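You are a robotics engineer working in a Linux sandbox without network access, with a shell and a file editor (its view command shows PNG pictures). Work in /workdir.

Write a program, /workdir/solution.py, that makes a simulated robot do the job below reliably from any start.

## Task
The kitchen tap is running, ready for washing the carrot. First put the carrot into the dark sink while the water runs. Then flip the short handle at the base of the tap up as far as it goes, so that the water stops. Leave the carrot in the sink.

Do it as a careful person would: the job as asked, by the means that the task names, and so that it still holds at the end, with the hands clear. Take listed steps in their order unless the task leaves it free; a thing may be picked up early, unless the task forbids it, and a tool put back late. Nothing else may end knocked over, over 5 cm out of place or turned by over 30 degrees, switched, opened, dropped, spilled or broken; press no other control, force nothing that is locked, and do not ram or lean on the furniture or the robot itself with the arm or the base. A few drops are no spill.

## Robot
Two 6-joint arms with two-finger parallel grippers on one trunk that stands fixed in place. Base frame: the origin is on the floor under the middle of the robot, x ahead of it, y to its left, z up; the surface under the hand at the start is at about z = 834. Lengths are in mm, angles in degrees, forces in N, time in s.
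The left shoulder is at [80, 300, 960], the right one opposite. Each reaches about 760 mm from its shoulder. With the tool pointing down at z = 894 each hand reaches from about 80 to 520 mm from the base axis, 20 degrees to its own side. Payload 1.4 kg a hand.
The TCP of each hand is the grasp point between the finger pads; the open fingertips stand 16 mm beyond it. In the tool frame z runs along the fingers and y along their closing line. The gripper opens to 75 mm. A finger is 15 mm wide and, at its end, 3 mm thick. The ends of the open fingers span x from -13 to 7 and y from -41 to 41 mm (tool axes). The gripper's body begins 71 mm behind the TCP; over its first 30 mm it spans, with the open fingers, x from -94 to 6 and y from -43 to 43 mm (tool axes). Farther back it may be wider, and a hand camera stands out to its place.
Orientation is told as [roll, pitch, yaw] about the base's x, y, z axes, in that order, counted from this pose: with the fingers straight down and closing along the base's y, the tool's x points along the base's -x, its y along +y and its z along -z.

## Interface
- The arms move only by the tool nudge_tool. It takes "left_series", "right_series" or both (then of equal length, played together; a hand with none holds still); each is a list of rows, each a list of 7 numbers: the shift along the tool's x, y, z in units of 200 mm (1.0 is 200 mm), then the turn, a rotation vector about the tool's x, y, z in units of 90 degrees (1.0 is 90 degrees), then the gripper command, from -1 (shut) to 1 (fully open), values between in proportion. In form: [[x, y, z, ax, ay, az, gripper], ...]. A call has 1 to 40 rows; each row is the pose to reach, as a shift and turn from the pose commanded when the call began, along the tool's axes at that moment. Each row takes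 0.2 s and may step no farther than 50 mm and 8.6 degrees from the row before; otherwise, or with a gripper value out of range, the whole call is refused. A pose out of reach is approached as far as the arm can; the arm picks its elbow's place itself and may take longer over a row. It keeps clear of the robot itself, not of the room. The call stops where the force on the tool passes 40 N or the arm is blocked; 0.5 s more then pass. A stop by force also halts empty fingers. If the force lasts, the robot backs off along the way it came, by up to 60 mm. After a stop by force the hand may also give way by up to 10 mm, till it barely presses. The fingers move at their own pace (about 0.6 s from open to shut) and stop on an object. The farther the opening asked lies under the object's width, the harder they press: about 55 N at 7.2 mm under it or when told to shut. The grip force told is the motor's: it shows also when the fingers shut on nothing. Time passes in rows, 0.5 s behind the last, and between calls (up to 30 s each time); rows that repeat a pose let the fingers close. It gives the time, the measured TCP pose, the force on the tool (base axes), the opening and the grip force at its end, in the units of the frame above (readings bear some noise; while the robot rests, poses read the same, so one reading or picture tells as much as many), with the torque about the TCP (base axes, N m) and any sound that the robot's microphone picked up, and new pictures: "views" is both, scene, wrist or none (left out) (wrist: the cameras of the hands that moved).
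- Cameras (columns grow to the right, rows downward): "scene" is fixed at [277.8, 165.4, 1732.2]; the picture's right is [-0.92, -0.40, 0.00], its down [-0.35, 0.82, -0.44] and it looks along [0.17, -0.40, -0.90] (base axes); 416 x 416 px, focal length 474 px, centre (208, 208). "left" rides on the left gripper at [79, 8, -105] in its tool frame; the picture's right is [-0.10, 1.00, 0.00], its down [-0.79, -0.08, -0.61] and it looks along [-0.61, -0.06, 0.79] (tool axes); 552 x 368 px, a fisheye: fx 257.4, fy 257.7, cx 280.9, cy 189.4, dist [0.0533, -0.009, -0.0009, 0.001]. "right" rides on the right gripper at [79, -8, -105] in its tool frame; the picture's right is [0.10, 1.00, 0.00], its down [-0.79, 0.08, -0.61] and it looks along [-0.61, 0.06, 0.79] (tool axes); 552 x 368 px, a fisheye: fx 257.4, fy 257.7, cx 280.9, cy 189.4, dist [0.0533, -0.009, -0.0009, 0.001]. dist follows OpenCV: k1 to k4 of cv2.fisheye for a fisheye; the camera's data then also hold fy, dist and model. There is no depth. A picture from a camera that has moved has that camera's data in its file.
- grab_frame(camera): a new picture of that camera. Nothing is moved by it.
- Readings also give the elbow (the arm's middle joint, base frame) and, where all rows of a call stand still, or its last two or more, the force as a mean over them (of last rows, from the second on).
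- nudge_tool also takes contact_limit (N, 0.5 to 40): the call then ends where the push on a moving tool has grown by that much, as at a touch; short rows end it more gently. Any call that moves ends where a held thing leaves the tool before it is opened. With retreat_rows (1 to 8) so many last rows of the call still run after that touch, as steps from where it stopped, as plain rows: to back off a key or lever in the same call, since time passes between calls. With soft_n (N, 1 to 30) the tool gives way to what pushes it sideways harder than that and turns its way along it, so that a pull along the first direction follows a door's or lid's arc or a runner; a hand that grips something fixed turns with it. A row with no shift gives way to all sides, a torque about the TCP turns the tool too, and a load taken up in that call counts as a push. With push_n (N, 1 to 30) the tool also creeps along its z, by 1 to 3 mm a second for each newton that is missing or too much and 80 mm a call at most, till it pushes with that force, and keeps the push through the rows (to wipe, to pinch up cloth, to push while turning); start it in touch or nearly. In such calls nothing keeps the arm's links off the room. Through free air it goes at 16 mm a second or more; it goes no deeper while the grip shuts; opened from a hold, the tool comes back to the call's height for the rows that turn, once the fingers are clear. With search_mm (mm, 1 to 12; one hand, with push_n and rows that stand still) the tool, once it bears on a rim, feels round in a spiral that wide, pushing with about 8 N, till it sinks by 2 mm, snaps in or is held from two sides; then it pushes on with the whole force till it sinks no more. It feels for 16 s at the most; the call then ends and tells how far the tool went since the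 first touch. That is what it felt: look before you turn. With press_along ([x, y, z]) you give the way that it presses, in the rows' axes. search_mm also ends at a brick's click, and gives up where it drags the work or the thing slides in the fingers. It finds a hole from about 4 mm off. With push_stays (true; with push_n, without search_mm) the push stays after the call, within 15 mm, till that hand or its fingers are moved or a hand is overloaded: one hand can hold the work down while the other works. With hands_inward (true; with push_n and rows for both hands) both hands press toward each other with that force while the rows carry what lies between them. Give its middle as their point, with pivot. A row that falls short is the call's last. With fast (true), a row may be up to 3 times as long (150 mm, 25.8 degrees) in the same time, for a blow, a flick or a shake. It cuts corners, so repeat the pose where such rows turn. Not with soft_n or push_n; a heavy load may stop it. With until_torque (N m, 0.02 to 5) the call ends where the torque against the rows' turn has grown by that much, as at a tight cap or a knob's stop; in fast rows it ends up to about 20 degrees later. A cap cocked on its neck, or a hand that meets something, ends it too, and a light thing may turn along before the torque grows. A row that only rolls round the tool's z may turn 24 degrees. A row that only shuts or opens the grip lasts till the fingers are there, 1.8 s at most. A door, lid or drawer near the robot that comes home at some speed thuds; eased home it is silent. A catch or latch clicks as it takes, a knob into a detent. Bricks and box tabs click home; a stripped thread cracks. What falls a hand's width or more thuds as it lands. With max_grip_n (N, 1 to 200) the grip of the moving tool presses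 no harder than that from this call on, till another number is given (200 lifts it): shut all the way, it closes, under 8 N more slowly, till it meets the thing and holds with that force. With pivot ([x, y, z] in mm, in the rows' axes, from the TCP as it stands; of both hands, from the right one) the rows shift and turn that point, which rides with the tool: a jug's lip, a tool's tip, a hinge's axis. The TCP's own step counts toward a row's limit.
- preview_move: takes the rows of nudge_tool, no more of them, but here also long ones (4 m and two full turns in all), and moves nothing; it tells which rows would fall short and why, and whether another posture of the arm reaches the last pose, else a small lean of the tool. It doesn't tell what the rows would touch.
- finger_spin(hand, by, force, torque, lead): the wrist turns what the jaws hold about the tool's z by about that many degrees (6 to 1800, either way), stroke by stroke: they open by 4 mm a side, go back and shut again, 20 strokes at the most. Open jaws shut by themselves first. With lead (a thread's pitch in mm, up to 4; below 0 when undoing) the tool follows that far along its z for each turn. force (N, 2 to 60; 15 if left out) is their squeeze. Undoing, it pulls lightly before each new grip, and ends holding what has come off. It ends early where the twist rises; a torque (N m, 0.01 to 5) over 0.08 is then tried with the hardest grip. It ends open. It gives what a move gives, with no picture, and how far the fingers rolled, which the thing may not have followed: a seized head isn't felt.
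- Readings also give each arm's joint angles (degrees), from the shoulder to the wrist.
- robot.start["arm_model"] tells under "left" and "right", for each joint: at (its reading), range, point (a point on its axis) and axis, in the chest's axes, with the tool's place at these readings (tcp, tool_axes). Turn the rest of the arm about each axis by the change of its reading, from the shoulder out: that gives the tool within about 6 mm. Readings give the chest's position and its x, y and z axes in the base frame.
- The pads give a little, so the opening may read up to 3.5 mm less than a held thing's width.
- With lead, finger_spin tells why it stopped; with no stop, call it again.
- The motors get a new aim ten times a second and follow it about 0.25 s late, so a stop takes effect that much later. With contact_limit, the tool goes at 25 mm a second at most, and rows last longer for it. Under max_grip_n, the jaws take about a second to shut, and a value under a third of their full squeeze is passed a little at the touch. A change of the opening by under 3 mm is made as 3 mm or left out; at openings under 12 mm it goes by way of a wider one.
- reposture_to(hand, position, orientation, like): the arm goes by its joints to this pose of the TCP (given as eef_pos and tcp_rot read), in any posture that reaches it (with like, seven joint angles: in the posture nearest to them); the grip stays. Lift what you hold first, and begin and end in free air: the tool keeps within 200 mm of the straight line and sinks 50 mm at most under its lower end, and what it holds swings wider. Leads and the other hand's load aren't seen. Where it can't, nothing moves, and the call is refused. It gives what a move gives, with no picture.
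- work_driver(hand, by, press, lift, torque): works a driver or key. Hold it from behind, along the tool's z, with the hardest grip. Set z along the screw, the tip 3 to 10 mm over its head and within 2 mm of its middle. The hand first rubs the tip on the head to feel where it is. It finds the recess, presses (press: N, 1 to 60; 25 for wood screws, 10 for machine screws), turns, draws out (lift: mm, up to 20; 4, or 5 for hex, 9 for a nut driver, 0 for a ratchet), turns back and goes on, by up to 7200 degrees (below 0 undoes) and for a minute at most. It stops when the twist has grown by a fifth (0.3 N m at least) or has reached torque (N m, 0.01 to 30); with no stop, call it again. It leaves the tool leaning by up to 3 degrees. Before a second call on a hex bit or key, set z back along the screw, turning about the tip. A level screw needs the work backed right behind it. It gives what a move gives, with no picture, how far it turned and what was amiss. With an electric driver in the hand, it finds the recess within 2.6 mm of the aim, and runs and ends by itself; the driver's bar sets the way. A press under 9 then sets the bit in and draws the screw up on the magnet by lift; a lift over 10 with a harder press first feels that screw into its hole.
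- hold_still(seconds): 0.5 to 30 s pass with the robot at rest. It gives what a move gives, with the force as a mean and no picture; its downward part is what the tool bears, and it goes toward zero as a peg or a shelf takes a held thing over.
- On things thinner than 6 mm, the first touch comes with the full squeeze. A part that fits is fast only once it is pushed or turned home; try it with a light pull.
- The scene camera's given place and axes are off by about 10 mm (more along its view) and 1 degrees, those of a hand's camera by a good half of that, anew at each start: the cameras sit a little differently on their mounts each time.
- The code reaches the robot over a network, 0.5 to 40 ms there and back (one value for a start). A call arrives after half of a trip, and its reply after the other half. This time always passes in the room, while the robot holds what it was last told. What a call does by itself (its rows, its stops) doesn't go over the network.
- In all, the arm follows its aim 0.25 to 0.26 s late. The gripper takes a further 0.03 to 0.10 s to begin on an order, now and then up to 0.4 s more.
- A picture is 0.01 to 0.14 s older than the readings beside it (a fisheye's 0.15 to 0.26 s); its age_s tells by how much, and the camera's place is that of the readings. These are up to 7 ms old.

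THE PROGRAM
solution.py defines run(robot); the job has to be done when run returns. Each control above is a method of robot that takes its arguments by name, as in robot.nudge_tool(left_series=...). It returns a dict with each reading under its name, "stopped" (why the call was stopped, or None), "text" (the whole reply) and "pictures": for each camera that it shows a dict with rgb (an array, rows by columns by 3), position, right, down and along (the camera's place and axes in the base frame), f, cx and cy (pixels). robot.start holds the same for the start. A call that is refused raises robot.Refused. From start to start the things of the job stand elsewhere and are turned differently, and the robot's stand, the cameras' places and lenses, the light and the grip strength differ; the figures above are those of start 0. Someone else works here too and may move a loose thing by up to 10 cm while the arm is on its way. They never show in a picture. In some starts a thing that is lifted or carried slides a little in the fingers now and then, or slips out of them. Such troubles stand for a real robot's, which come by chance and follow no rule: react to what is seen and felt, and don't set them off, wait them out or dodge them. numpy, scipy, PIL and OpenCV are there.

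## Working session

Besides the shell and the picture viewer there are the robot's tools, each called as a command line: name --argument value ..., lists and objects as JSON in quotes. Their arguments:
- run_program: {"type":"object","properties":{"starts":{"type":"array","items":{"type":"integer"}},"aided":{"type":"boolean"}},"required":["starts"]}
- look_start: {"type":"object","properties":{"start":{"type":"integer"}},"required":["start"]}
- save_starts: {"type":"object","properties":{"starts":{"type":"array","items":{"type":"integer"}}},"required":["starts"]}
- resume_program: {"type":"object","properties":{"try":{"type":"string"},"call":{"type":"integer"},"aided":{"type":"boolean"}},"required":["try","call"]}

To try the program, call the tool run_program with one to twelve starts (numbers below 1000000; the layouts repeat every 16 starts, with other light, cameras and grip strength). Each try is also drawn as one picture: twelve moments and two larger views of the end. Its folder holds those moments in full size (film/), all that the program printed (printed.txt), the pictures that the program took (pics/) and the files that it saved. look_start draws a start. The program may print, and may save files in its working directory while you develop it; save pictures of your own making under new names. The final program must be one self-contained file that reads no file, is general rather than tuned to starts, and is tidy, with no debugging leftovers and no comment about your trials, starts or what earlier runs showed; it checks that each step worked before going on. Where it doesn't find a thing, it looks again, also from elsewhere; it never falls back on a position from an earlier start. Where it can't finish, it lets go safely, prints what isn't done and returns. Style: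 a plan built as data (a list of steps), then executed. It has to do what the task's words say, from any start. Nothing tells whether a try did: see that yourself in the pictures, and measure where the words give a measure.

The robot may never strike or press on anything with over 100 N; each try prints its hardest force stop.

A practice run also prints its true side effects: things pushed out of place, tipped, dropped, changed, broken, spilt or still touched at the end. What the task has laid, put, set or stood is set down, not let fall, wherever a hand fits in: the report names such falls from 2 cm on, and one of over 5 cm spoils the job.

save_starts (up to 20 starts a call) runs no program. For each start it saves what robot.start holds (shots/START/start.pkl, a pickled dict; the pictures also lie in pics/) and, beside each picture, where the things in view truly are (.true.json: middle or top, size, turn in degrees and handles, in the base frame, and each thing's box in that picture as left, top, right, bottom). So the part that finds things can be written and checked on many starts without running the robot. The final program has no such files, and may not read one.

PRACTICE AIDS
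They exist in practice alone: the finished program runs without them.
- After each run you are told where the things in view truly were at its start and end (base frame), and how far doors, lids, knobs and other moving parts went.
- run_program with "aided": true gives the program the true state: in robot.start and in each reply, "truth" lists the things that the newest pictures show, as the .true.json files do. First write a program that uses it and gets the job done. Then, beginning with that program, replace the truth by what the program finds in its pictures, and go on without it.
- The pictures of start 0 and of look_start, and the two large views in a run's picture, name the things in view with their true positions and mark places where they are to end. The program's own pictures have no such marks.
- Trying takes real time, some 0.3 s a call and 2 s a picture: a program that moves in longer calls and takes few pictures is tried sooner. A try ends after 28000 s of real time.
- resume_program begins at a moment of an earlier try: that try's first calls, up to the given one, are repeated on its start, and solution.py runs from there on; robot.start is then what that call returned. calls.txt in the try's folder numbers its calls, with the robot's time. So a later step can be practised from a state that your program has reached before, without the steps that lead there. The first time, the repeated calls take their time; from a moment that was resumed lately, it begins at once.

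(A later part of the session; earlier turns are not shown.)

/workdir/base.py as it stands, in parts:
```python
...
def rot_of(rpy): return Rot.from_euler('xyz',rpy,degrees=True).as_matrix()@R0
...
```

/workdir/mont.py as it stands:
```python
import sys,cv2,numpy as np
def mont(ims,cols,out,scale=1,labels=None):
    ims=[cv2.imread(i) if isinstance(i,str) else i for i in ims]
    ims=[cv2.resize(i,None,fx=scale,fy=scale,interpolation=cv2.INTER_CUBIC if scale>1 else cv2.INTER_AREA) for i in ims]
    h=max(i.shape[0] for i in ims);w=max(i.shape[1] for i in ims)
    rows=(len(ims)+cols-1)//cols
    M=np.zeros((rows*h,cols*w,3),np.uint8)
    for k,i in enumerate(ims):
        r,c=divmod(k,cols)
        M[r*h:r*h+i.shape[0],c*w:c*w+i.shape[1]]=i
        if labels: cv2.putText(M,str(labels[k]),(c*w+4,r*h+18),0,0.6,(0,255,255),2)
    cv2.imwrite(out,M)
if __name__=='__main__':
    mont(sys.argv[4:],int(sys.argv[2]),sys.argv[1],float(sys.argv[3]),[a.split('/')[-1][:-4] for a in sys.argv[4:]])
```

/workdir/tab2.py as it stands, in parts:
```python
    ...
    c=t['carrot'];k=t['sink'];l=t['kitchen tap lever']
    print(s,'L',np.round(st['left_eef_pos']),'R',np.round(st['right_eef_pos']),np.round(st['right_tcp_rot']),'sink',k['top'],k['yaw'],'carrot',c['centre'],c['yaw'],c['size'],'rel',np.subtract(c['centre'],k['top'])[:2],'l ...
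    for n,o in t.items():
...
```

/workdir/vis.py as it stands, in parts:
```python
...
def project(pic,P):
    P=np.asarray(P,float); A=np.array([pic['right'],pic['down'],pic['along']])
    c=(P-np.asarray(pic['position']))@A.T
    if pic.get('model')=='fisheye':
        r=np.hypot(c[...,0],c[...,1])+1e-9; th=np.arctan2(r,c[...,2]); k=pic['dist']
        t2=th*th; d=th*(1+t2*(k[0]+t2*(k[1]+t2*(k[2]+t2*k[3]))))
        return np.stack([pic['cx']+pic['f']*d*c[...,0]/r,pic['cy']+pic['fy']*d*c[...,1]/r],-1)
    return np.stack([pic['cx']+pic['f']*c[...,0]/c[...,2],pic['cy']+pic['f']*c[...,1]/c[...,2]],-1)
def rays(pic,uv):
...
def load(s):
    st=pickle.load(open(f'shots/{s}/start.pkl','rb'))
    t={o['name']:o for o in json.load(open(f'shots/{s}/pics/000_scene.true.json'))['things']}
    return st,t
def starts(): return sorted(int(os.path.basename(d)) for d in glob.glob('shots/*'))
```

run_program --starts '[6]'

```text
start 6: the program ran to its end; ended at 28 s after 30 calls; force stops 0; side effects: none; picture: runs/005_start6/film.png
truly, at the start (base frame, mm): carrot middle [516.0, -216.0, 850.0], turned -8.0 degrees; sink top [524.0, 68.0, 661.0], turned -90.0 degrees; kitchen tap lever middle [672.0, 18.0, 883.0], turned to 35.0 degrees (shut 0.0, open 35.0); laundry soap bottle middle [465.0, 408.0, 916.0], turned -80.0 degrees; air freshener pot middle [485.0, 520.0, 990.0], turned -90.0 degrees; middle fridge door middle [309.0, -654.0, 834.0], turned to 0.0 degrees (shut 0.0, open 92.0); pothos plant middle [590.0, 538.0, 1116.0], turned -90.0 degrees; sink plug middle [600.0, -100.0, 676.0], turned -90.0 degrees; kitchen tap spout middle [648.0, -7.0, 1072.0], turned to 0.0 degrees (shut 0.0, open -45.0)
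truly, at the end (base frame, mm): carrot middle [516.0, -216.0, 850.0], turned -8.0 degrees; sink top [524.0, 68.0, 661.0], turned -90.0 degrees; kitchen tap lever middle [672.0, 18.0, 883.0], turned to 35.0 degrees (shut 0.0, open 35.0); laundry soap bottle middle [465.0, 408.0, 916.0], turned -80.0 degrees; kitchen tap spout middle [648.0, -7.0, 1072.0], turned to 0.0 degrees (shut 0.0, open -45.0); sink plug middle [600.0, -100.0, 676.0], turned -90.0 degrees
truly, parts that move: kitchen tap lever turns from 0 (shut) to 35 (open) degrees: 35 at the start, 35 to 35 on the way, 35 at the end; middle fridge door turns from 0 (shut) to 92 (open) degrees: 0 at the start, 0 to 0 on the way, 0 at the end; kitchen tap spout turns from 0 (shut) to -45 (open) degrees: 0 at the start, 0 to 0 on the way, 0 at the end
right go [ 307. -300.  945.] err [-3.1  0.6 -4.3] [-0.   0.8  0.1] F [-3.8, -0.1, -2.9] q [0.3, 4.6, 0.0, 108.9, 66.9, 90.4, -0.3] None
right go [ 290 -220  900] err [ 6.1 -0.3  7.9] [ 0.1 -1.4  0.2] F [1.0, -0.5, 2.6] q [16.1, 5.3, 0.0, 115.5, 57.8, 90.2, 15.8] None
75.0
49.0
23.0
0.0
right go [ 330 -130  920] err [-1.  -2.3 -2.3] [-0.1  0.1  0.3] F [-6.6, -5.0, -2.1] q [28.2, 19.6, 0.0, 95.8, 64.7, 90.0, 28.0] None
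left go [ 354.  301. 1009.] err [ 0.7 -0.2 -4.8] [0.  0.8 0. ] F [0.1, 0.4, -2.6] q [0.1, 16.4, 0.0, 80.5, 84.7, 90.4, -0.3] None
left go [ 380  170 1070] err [-3.8  2.5  4.3] [ 0.6 -0.8  0.3] F [-5.7, -3.5, -3.7] q [-3.8, 4.9, 0.0, 96.2, 72.9, 15.6, -84.6] None
right go [ 330. -130.  920.] err [-0.2 -1.  -0.3] [-0.1  0.2 -0.1] F [-2.8, -2.3, -1.6] q [28.3, 19.9, 0.0, 95.0, 65.4, 90.0, 28.4] None
right go [ 352. -168.  920.] err [-0.4  2.4 -2.2] [-0.3  0.6 -0.5] F [1.1, -0.7, -0.3] q [28.7, 20.8, 0.0, 94.2, 65.7, 89.9, -30.8] None
right go [ 382. -173.  920.] err [-0.6  1.2 -0.6] [0.1 0.  0.1] F [3.1, 1.8, -0.4] q [28.6, 19.8, 0.0, 95.1, 65.1, 89.9, -71.5] None
right go [359. -89. 920.] err [ 0.7 -2.1 -0.7] [0.1 0.3 0.6] F [4.2, 2.0, 0.9] q [27.9, 20.1, 0.0, 94.8, 65.4, 89.8, 97.3] None
```

```bash
cd /workdir; python3 - <<'E'
from vis import *
from base import *
L=pickle.load(open('runs/005_start6/log.pkl','rb'))
ims=[]
for l in L:
    if l['cam']!='left': continue
    pic=l['pic']; r=l['read']; p=np.array(r['right_eef_pos']); Q=rot_of(r['right_tcp_rot'])
    # orthographic resample onto the vertical plane through the roll axis
    A=p-44*Q[:,0]; d=A-pic['position']; d[2]=0; d/=np.linalg.norm(d); e=np.array([-d[1],d[0],0])
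    print(l['tag'],'e',e.round(2),'tool x.e',Q[:,0]@e,'tool y.e',Q[:,1]@e, 'cam',pic['position']-A)
    U,V=np.meshgrid(np.arange(-200,200,.9),np.arange(330,-40,-.9))
    uv=project(pic,A+U[...,None]*e+V[...,None]*np.array([0,0,1])).astype(np.float32)
    im=cv2.remap(np.clip(255*(pic['rgb'][:,:,::-1]/255.)**.55,0,255).astype(np.uint8),uv[...,0],uv[...,1],cv2.INTER_CUBIC)
    for v in range(-200,330,50):
        x=int((v+200)/.9); y=int((330-v)/.9)
        cv2.line(im,(x,0),(x,500),(0,160,0),1); cv2.line(im,(0,y),(500,y),(0,160,0),1); cv2.putText(im,str(v),(x+2,10),0,.35,(0,255,255)); cv2.putText(im,str(v),(0,y-2),0,.35,(0,255,255))
    ims.append(im)
mont(ims,4,'tmp/a.png',1)
mont([np.clip(255*(l['pic']['rgb'][120:,60:500,::-1]/255.)**.6,0,255).astype(np.uint8) for l in L[:4]],2,'tmp/b.png',2)
E
```

```text
yaw0 e [1. 0. 0.] tool x.e -0.9999919490789618 tool y.e 0.0019730907816720208 cam [-9.96649215e-02  4.26176794e+02  1.06753589e+02]
yaw60 e [1. 0. 0.] tool x.e -0.5079799970699681 tool y.e -0.8612943091336199 cam [-2.30463510e-01  4.22890396e+02  1.09060759e+02]
yaw100 e [ 1. -0.  0.] tool x.e 0.17679794819636435 tool y.e -0.9842471185111633 cam [  0.6161242  423.68192606 106.52320555]
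yaw-70 e [1. 0. 0.] tool x.e -0.3494681604151664 tool y.e 0.9369374797222642 cam [ -1.08093821 426.88636865 107.05358866]
```

View /workdir/tmp/a.png

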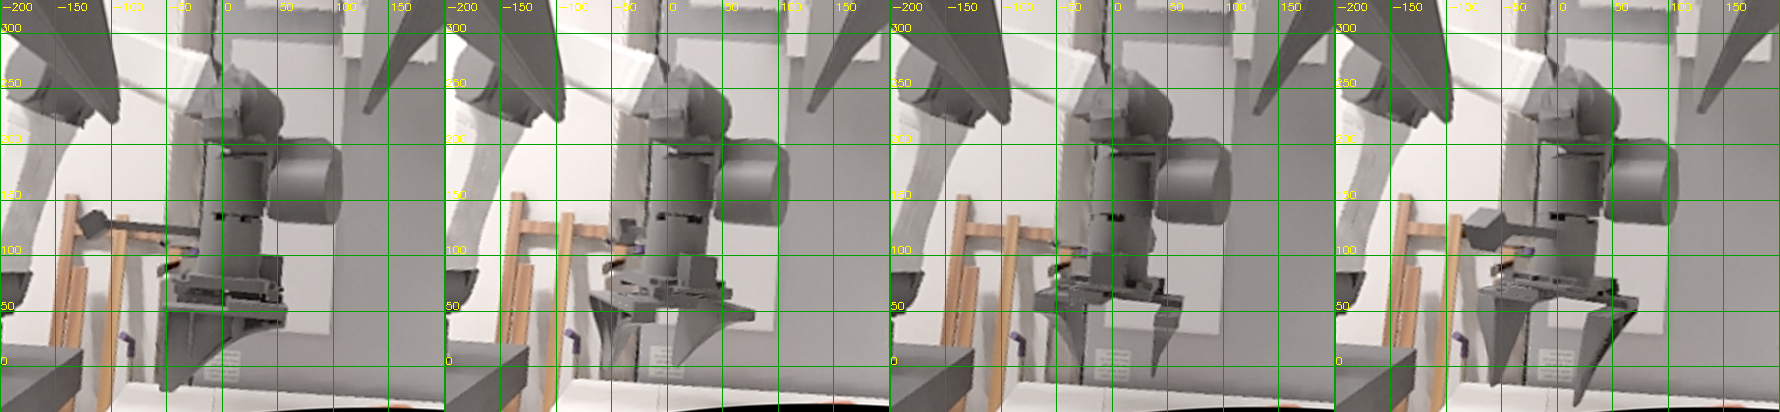

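View /workdir/tmp/b.png

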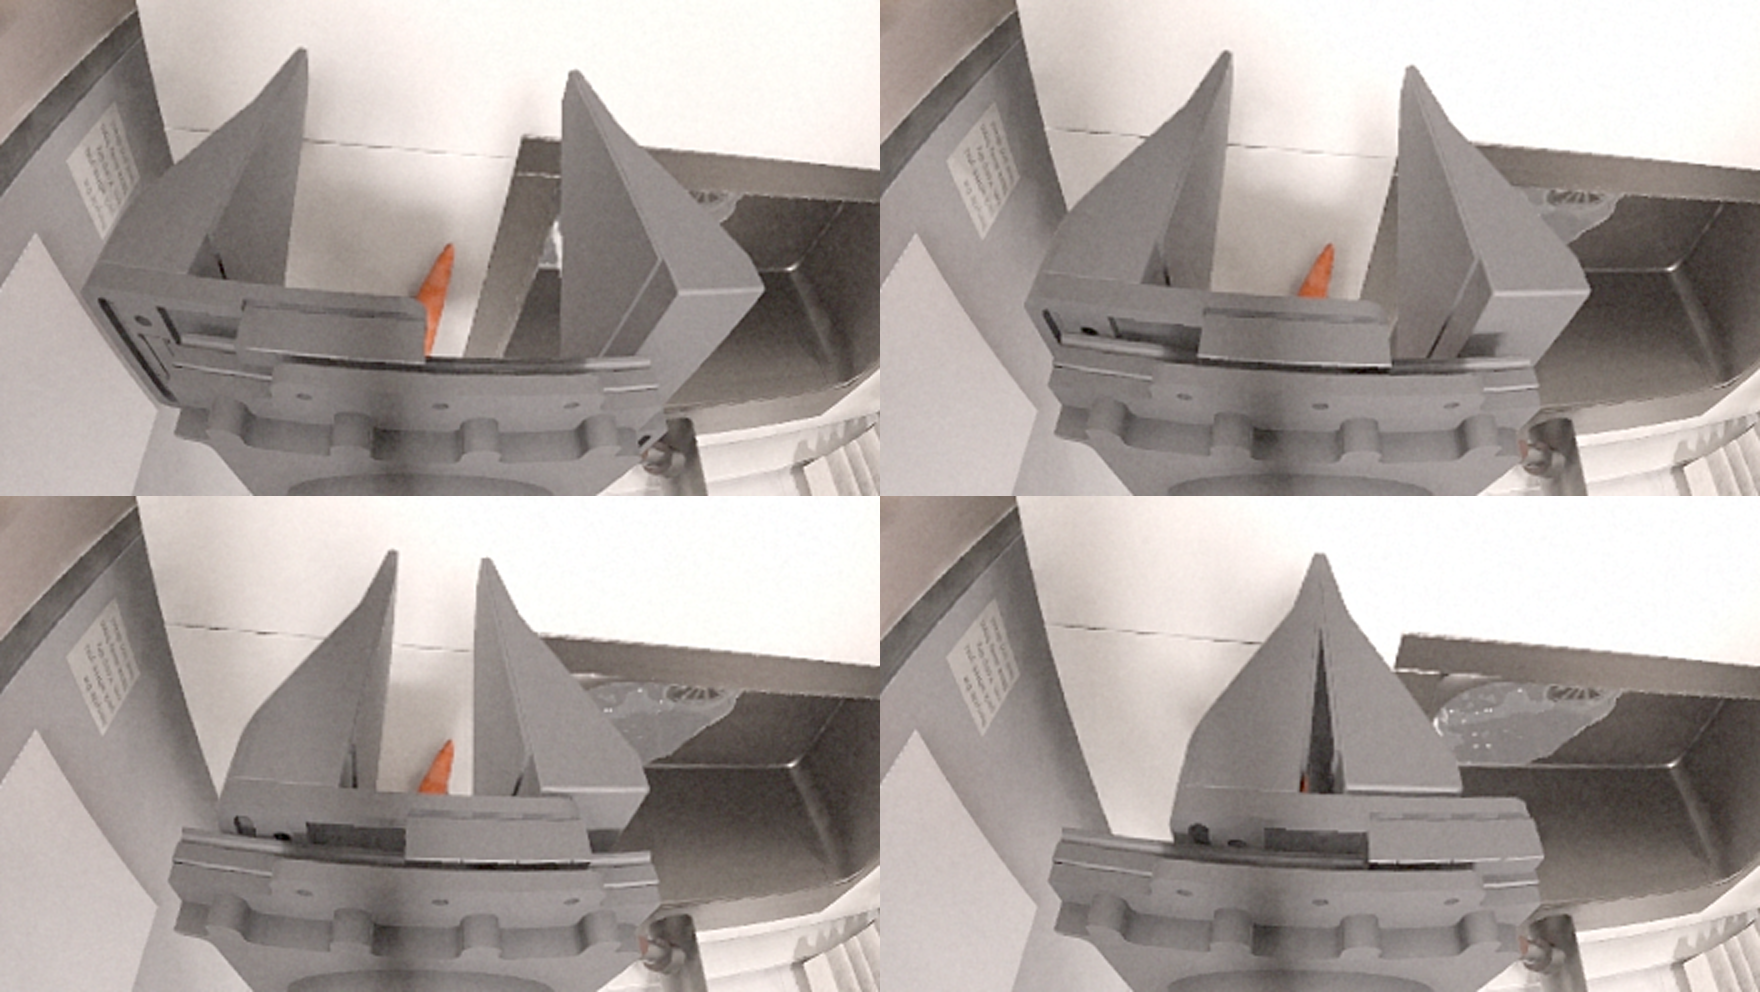

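```bash
cd /workdir; python3 - <<'E'
from vis import *
from base import *
from scipy.optimize import least_squares
L=pickle.load(open('runs/005_start6/log.pkl','rb'))[:4]
def intool(l):
    pic=dict(l['pic']); r=l['read']; p=np.array(r['right_eef_pos']); Q=rot_of(r['right_tcp_rot'])
    pic['position']=Q.T@(pic['position']-p)
    for k in('right','down','along'): pic[k]=Q.T@pic[k]
    return pic
pics=[intool(l) for l in L]; W=[75,49,23,0]
tips=[[(303,47),(574,69)],[(1228-880,50),(1411-880,65)],[(393,550-496),(486,558-496)],[(1317-880,553-496),(1323-880,553-496)]]
tips=(np.array(tips)+.5)/2-.5+[60,120]
def res(x):
    out=[]
    for pic,w,t in zip(pics,W,tips):
        P=np.array([[7,-w/2-1.2,16],[7,w/2+1.2,16]])-x[:3]
        out.append((project(pic,P)-t).ravel())
    return np.concatenate(out)
s=least_squares(res,np.zeros(3)); print(s.x,s.fun.round(1),pics[0]['position'])
for pic,w,t in zip(pics[:3],W,tips):
    pic=dict(pic); pic['position']=pic['position']+s.x; g=cv2.GaussianBlur(pic['rgb'].mean(2),(0,0),.7)
    print('w',w)
    for side,tip in zip((-1,1),t):
        o=[];i=[]
        for dv in (3,8,14,20,28,36,45,55,65,75,85,95):
            v=int(tip[1]+dv); row=g[v]; thr=120
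            c=int(tip[0]+side*dv*.25)
            a=c
            while row[a]<thr and 0<a<551: a+=side
            b=c
            while row[b]<thr and 0<b<551: b-=side
            d=rays(pic,[a-side*.5,v]); P=pic['position']+d*(7-pic['position'][0])/d[0]; o.append((round(P[2]),round(abs(P[1])-w/2,1)))
            d=rays(pic,[b+side*.5,v]); P=pic['position']+d*(side*w/2-pic['position'][1])/d[1]; i.append((round(P[2]),round(P[0])))
        print(' outer z,t',[(a,float(b)) for a,b in o]); print(' inner z,x',i)
E
```

```text
[-4.26890588  1.51460733 -6.04259487] [-0.3 -0.   0.1  0.6 -0.  -0.1 -0.2  0.2  0.8 -0.3 -0.3 -0.4 -0.7 -0.2
  0.6  0.2] [  79.87599093   -7.43593802 -104.30926564]
w 75
 outer z,t [(13, 2.9), (7, 3.7), (0, 4.7), (-5, 5.7), (-13, 7.1), (-20, 10.3), (-27, 13.6), (-34, 16.4), (-42, 30.9), (-48, 26.6), (-53, 23.1), (-58, 22.8)]
 inner z,x [(14, 6), (16, 2), (15, -2), (15, -5), (11, -8), (8, -12), (8, -19), (2, -21), (-2, -25), (4, -39), (94, -143), (398, -506)]
 outer z,t [(14, 2.3), (9, 3.5), (3, 4.3), (-3, 5.8), (-10, 6.6), (-16, 9.1), (-19, 45.5), (-21, 141.2), (-31, 146.8), (-40, 134.4), (-49, 123.8), (-56, 114.6)]
 inner z,x [(16, 6), (15, 3), (16, -2), (14, -5), (11, -9), (54, -48), (53, -57), (52, -67), (54, -81), (55, -96), (-17, -28), (-21, -31)]
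w 49
 outer z,t [(13, 2.6), (7, 3.8), (1, 4.7), (-5, 5.6), (-12, 7.1), (-19, 9.8), (-26, 13.4), (-33, 15.8), (-39, 18.5), (-45, 21.0), (-53, 35.9), (-58, 34.8)]
 inner z,x [(11, 8), (11, 5), (7, 4), (7, 0), (7, -5), (6, -10), (2, -13), (-2, -17), (-6, -21), (-8, -27), (-12, -30), (-4, -48)]
 outer z,t [(13, 2.2), (8, 3.1), (2, 4.4), (-3, 5.5), (-10, 6.8), (-16, 9.1), (-19, 43.7), (-20, 130.9), (-29, 162.4), (-39, 149.6), (-47, 138.7), (-55, 129.3)]
 inner z,x [(11, 8), (13, 4), (15, -2), (12, -4), (8, -6), (6, -11), (3, -15), (2, -22), (3, -31), (5, -42), (6, -53), (7, -65)]
w 23
 outer z,t [(13, 2.9), (7, 4.0), (1, 4.9), (-5, 6.2), (-12, 7.7), (-19, 10.0), (-26, 13.2), (-32, 15.7), (-39, 18.0), (-45, 20.5), (-50, 22.6), (-55, 23.1)]
 inner z,x [(-1, 15), (2, 11), (5, 5), (-2, 6), (-8, 5), (-4, -3), (-10, -4), (-6, -14), (-12, -16), (-8, -27), (-14, -28), (-21, -29)]
 outer z,t [(13, 2.2), (8, 3.4), (2, 4.5), (-3, 5.5), (-10, 6.7), (-16, 8.9), (-19, 44.5), (-20, 123.0), (-27, 178.1), (-37, 164.9), (-46, 153.7), (-54, 144.0)]
 inner z,x [(10, 9), (10, 5), (10, 1), (11, -3), (6, -5), (4, -9), (2, -14), (-4, -16), (-10, -18), (-16, -20), (-21, -22), (-26, -23)]
```

```bash
cd /workdir; cat > fit.py <<'E'
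from vis import *
from base import rot_of
from scipy.spatial.transform import Rotation as Rot
from scipy.optimize import least_squares
from scipy.ndimage import map_coordinates
def seg(a,b,dark,n):
    t=(np.arange(n)+.5)[:,None]/n; P=np.array(a)*(1-t)+np.array(b)*t
    T=np.tile((np.array(b)-a)/np.linalg.norm(np.array(b)-a),(n,1))
    return np.stack([P,T,np.tile(np.array(dark,float),(n,1))],1)
def rect(x0,x1,y0,y1,z,n=30):
    return np.concatenate([seg([x0,y0,z],[x0,y1,z],[1,0,0],n),seg([x1,y0,z],[x1,y1,z],[-1,0,0],n),seg([x0,y0,z],[x1,y0,z],[0,1,0],n),seg([x0,y1,z],[x1,y1,z],[0,-1,0],n)])
def gray(pic,s): return cv2.GaussianBlur(np.log(pic['rgb'].mean(2).astype(np.float32)+20),(0,0),s)
def samp(g,uv): return map_coordinates(g,[uv[...,1],uv[...,0]],order=1,mode='nearest')
def moved(pic,x,c):
    R=Rot.from_rotvec(x[3:6],degrees=True).as_matrix(); q=dict(pic)
    q['position']=c+R@(pic['position']-c)+x[:3]
    for k in('right','down','along'): q[k]=R@pic[k]
    return q
def normals(pic,M):
    u=project(pic,M[:,0]); t=project(pic,M[:,0]+M[:,1])-u; d=project(pic,M[:,0]+M[:,2])-u
    n=np.stack([-t[:,1],t[:,0]],-1); n/=np.linalg.norm(n,axis=1,keepdims=True); n*=np.sign((n*d).sum(1))[:,None]
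    return u,n
def match(pic,g,M,reach,minc=.08):
    u,n=normals(pic,M); s=np.arange(-reach,reach+.01,.25)
    pts=u[:,None]+s[None,:,None]*n[:,None]
    e=samp(g,pts-n[:,None])-samp(g,pts+n[:,None])
    k=e.argmax(1); h,w=g.shape
    ok=(e.max(1)>minc)&(k>0)&(k<len(s)-1)&(u[:,0]>2)&(u[:,1]>2)&(u[:,0]<w-3)&(u[:,1]<h-3)
    return pts[np.arange(len(u)),k],n,ok
E
python3 - <<'E'
from fit import *
# joint fit of frame size over scene pictures
data=[]
dims=np.array([-165,232,-249,247,-277,-421.])
def model(d): return np.concatenate([rect(*d[:4],835),seg([d[4],-400,834],[d[4],300,834],[-1,0,0],30),seg([-270,d[5],834],[250,d[5],834],[0,-1,0],30)])
sig=np.array([10,10,10,.7,.7,.7])
for s in starts():
    st,t=load(s); S=np.array(t['sink']['top']); S[2]=0; pic=dict(st['pictures']['scene']); pic['position']=pic['position']-S
    g=gray(pic,3); M=model(dims)[:120]; best=None
    u,n=normals(pic,M)
    D=np.stack(np.meshgrid(np.arange(-24,25,2),np.arange(-24,25,2)),-1).reshape(-1,1,2)
    sc=(samp(g,u+D-3*n)-samp(g,u+D+3*n)).sum(1); d=D[sc.argmax(),0]
    x=least_squares(lambda x:np.r_[(project(moved(pic,x,pic['position']),M[:,0])-u-d).ravel()*.2,x/sig],np.zeros(6)).x
    data.append([pic,cv2.GaussianBlur(pic['rgb'].mean(2).astype(np.float32)/100,(0,0),.7),x])
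for it,reach in enumerate((6,4,3,2,2,2)):
    H=np.zeros((6,6));b=np.zeros(6); rms=[]
    for D in data:
        pic,g,x=D; m,n,ok=match(moved(pic,x,pic['position']),g,model(dims),reach,.15)
        f=lambda x,d:((project(moved(pic,x,pic['position']),model(d)[:,0])-m)*n).sum(1)[ok]
        for _ in range(2):
            r=f(x,dims); w=1/np.sqrt(1+(r/.5)**2)/.5
            J=np.stack([(f(x+e*1e-3,dims)-r)*1e3 for e in np.eye(6)],1)*w[:,None]
            A=J.T@J+np.diag(1/sig**2); x=x-np.linalg.solve(A,J.T@(r*w)+x/sig**2)
        r=f(x,dims); K=np.stack([(f(x,dims+e*1e-2)-r)*1e2 for e in np.eye(6)],1)*w[:,None]
        D[2]=x; rms.append(np.median(abs(r)))
        Ai=np.linalg.inv(A); H+=K.T@K-K.T@J@Ai@J.T@K; b+=K.T@(r*w)-K.T@J@Ai@(J.T@(r*w)+x/sig**2)
    dims=dims-np.linalg.solve(H,b); print(dims.round(1),np.round(np.max(rms),2),np.sqrt(np.diag(np.linalg.inv(H))).round(1))
X=np.array([D[2] for D in data]); print(X.mean(0).round(2),X.std(0).round(2),abs(X).max(0).round(1))
pickle.dump([(s,moved(D[0],D[2],D[0]['position'])) for s,D in zip(starts(),data)],open('tmp/scenefit.pkl','wb'))
E
```

```text
[-167.5  229.9 -246.6  248.5 -277.  -419. ] 0.7 [1.5 1.6 1.5 1.5 1.5 1.6]
[-167.3  230.5 -246.1  249.3 -275.7 -418.5] 0.48 [1.4 1.5 1.5 1.5 1.5 1.6]
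[-165.7  232.3 -245.9  249.8 -273.6 -418.4] 0.34 [1.4 1.5 1.5 1.5 1.4 1.6]
[-165.   233.2 -246.3  249.5 -272.7 -418.9] 0.31 [1.4 1.5 1.5 1.5 1.4 1.6]
[-164.9  233.4 -246.4  249.3 -272.5 -419.1] 0.31 [1.4 1.5 1.5 1.5 1.4 1.6]
[-164.8  233.5 -246.3  249.4 -272.4 -419. ] 0.28 [1.4 1.5 1.5 1.5 1.4 1.6]
[-0.03  0.17  0.85  0.02  0.17 -0.07] [10.32  6.83 11.47  0.57  0.49  0.58] [25.6 15.5 29.6  1.5  1.2  2.2]
```

```bash
cd /workdir; python3 - <<'E'
from fit import *
F=pickle.load(open('tmp/scenefit.pkl','rb'))
B=np.array([191,-6,0.]); e=np.array([-.69,-.72,0]); e/=np.linalg.norm(e); a=np.array([.72,-.69,0])
# resample onto the tap's vertical plane and take the median over views
U,V=np.meshgrid(np.arange(-60,260,.6),np.arange(1190,640,-.6))
ims=[]
for s,pic in F:
    d=B+[0,0,1000]+e*80-pic['position']; d/=np.linalg.norm(d)
    if abs(d@a)<.3: continue
    uv=project(pic,B+U[...,None]*e+V[...,None]*np.array([0,0,1])).astype(np.float32)
    im=cv2.remap(pic['rgb'],uv[...,0],uv[...,1],cv2.INTER_CUBIC).astype(np.float32); im[(uv.min(-1)<0)|(uv.max(-1)>415)]=np.nan
    ims.append(im)
print(len(ims))
im=np.nan_to_num(np.nanmedian(ims,0))[:,:,::-1]; im=(255*(im/255)**.7).astype(np.uint8).copy()
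def grid(im):
    for v in range(-50,260,50): x=int((v+60)/.6); cv2.line(im,(x,0),(x,999),(0,160,0),1); cv2.putText(im,str(v),(x+2,10),0,.4,(0,255,255))
    for v in range(650,1200,50): y=int((1190-v)/.6); cv2.line(im,(0,y),(999,y),(0,160,0),1); cv2.putText(im,str(v),(0,y-2),0,.4,(0,255,255))
    return im
out=[grid(im)]
L=pickle.load(open('runs/002_start6/log.pkl','rb'))
for i in (7,11):
    pic=L[i]['pic']; uv=project(pic,np.array([524,68,0])+B+U[...,None]*e+V[...,None]*np.array([0,0,1])).astype(np.float32)
    im=cv2.remap(pic['rgb'],uv[...,0],uv[...,1],cv2.INTER_CUBIC)[:,:,::-1]; out.append(grid((255*(im/255)**.7).astype(np.uint8).copy()))
mont(out,3,'tmp/a.png')
E
```

```text
29
```

View /workdir/tmp/a.png

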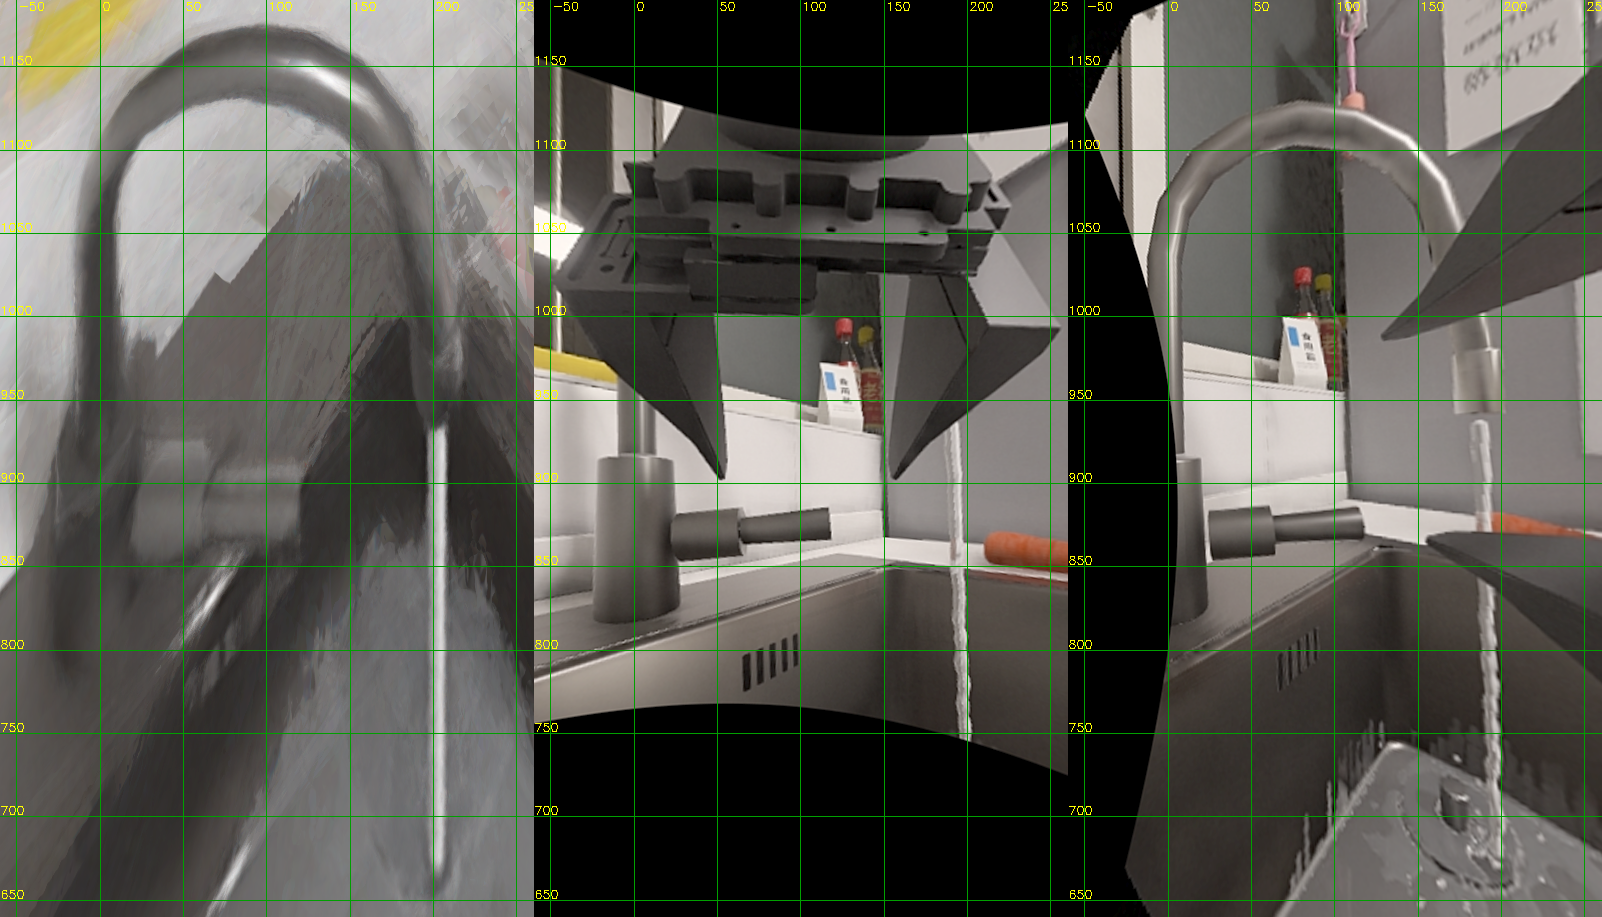

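```bash
cd /workdir; python3 - <<'E' 2>/dev/null
from fit import *
F=pickle.load(open('tmp/scenefit.pkl','rb'))
U,V=np.meshgrid(np.arange(300,-340,-1.5),np.arange(1300,780,-1.5))
out=[]
for y in (-420,-426,-432,-438,-444,-450,-456):
    ims=[]
    for s,pic in F:
        uv=project(pic,np.stack([U,U*0+y,V],-1)).astype(np.float32)
        im=cv2.remap(np.log(pic['rgb'].mean(2).astype(np.float32)+10),uv[...,0],uv[...,1],cv2.INTER_LINEAR); bad=(uv.min(-1)<0)|(uv.max(-1)>415); im[bad]=np.nan
        im-=np.nanmedian(im[200:290,50:170]); ims.append(im)
    m=np.nan_to_num(np.nanmedian(ims,0)); gx=cv2.Sobel(m,cv2.CV_32F,1,0); gy=cv2.Sobel(m,cv2.CV_32F,0,1)
    print(y,(gx[150:300,150:330]**2).mean(),(gy[200:300,150:330]**2).mean())
    im=cv2.cvtColor(np.clip(128+m*130,0,255).astype(np.uint8),cv2.COLOR_GRAY2BGR)
    for v in range(-300,300,100): x=int((300-v)/1.5); cv2.line(im,(x,0),(x,10),(0,160,0),1); cv2.putText(im,str(v),(x+2,20),0,.4,(0,255,255))
    for v in range(800,1300,100): yy=int((1300-v)/1.5); cv2.putText(im,'_'+str(v),(0,yy),0,.4,(0,255,255))
    out.append(im)
mont(out[::2],4,'tmp/a.png',1,[-420,-432,-444,-456])
E
```

```text
-420 0.037750546 0.020338966
-426 0.036386754 0.01952643
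-432 0.035849206 0.01762913
-438 0.042115316 0.019661661
-444 0.044645265 0.020467216
-450 0.038968198 0.01738468
-456 0.030755667 0.017640214
```

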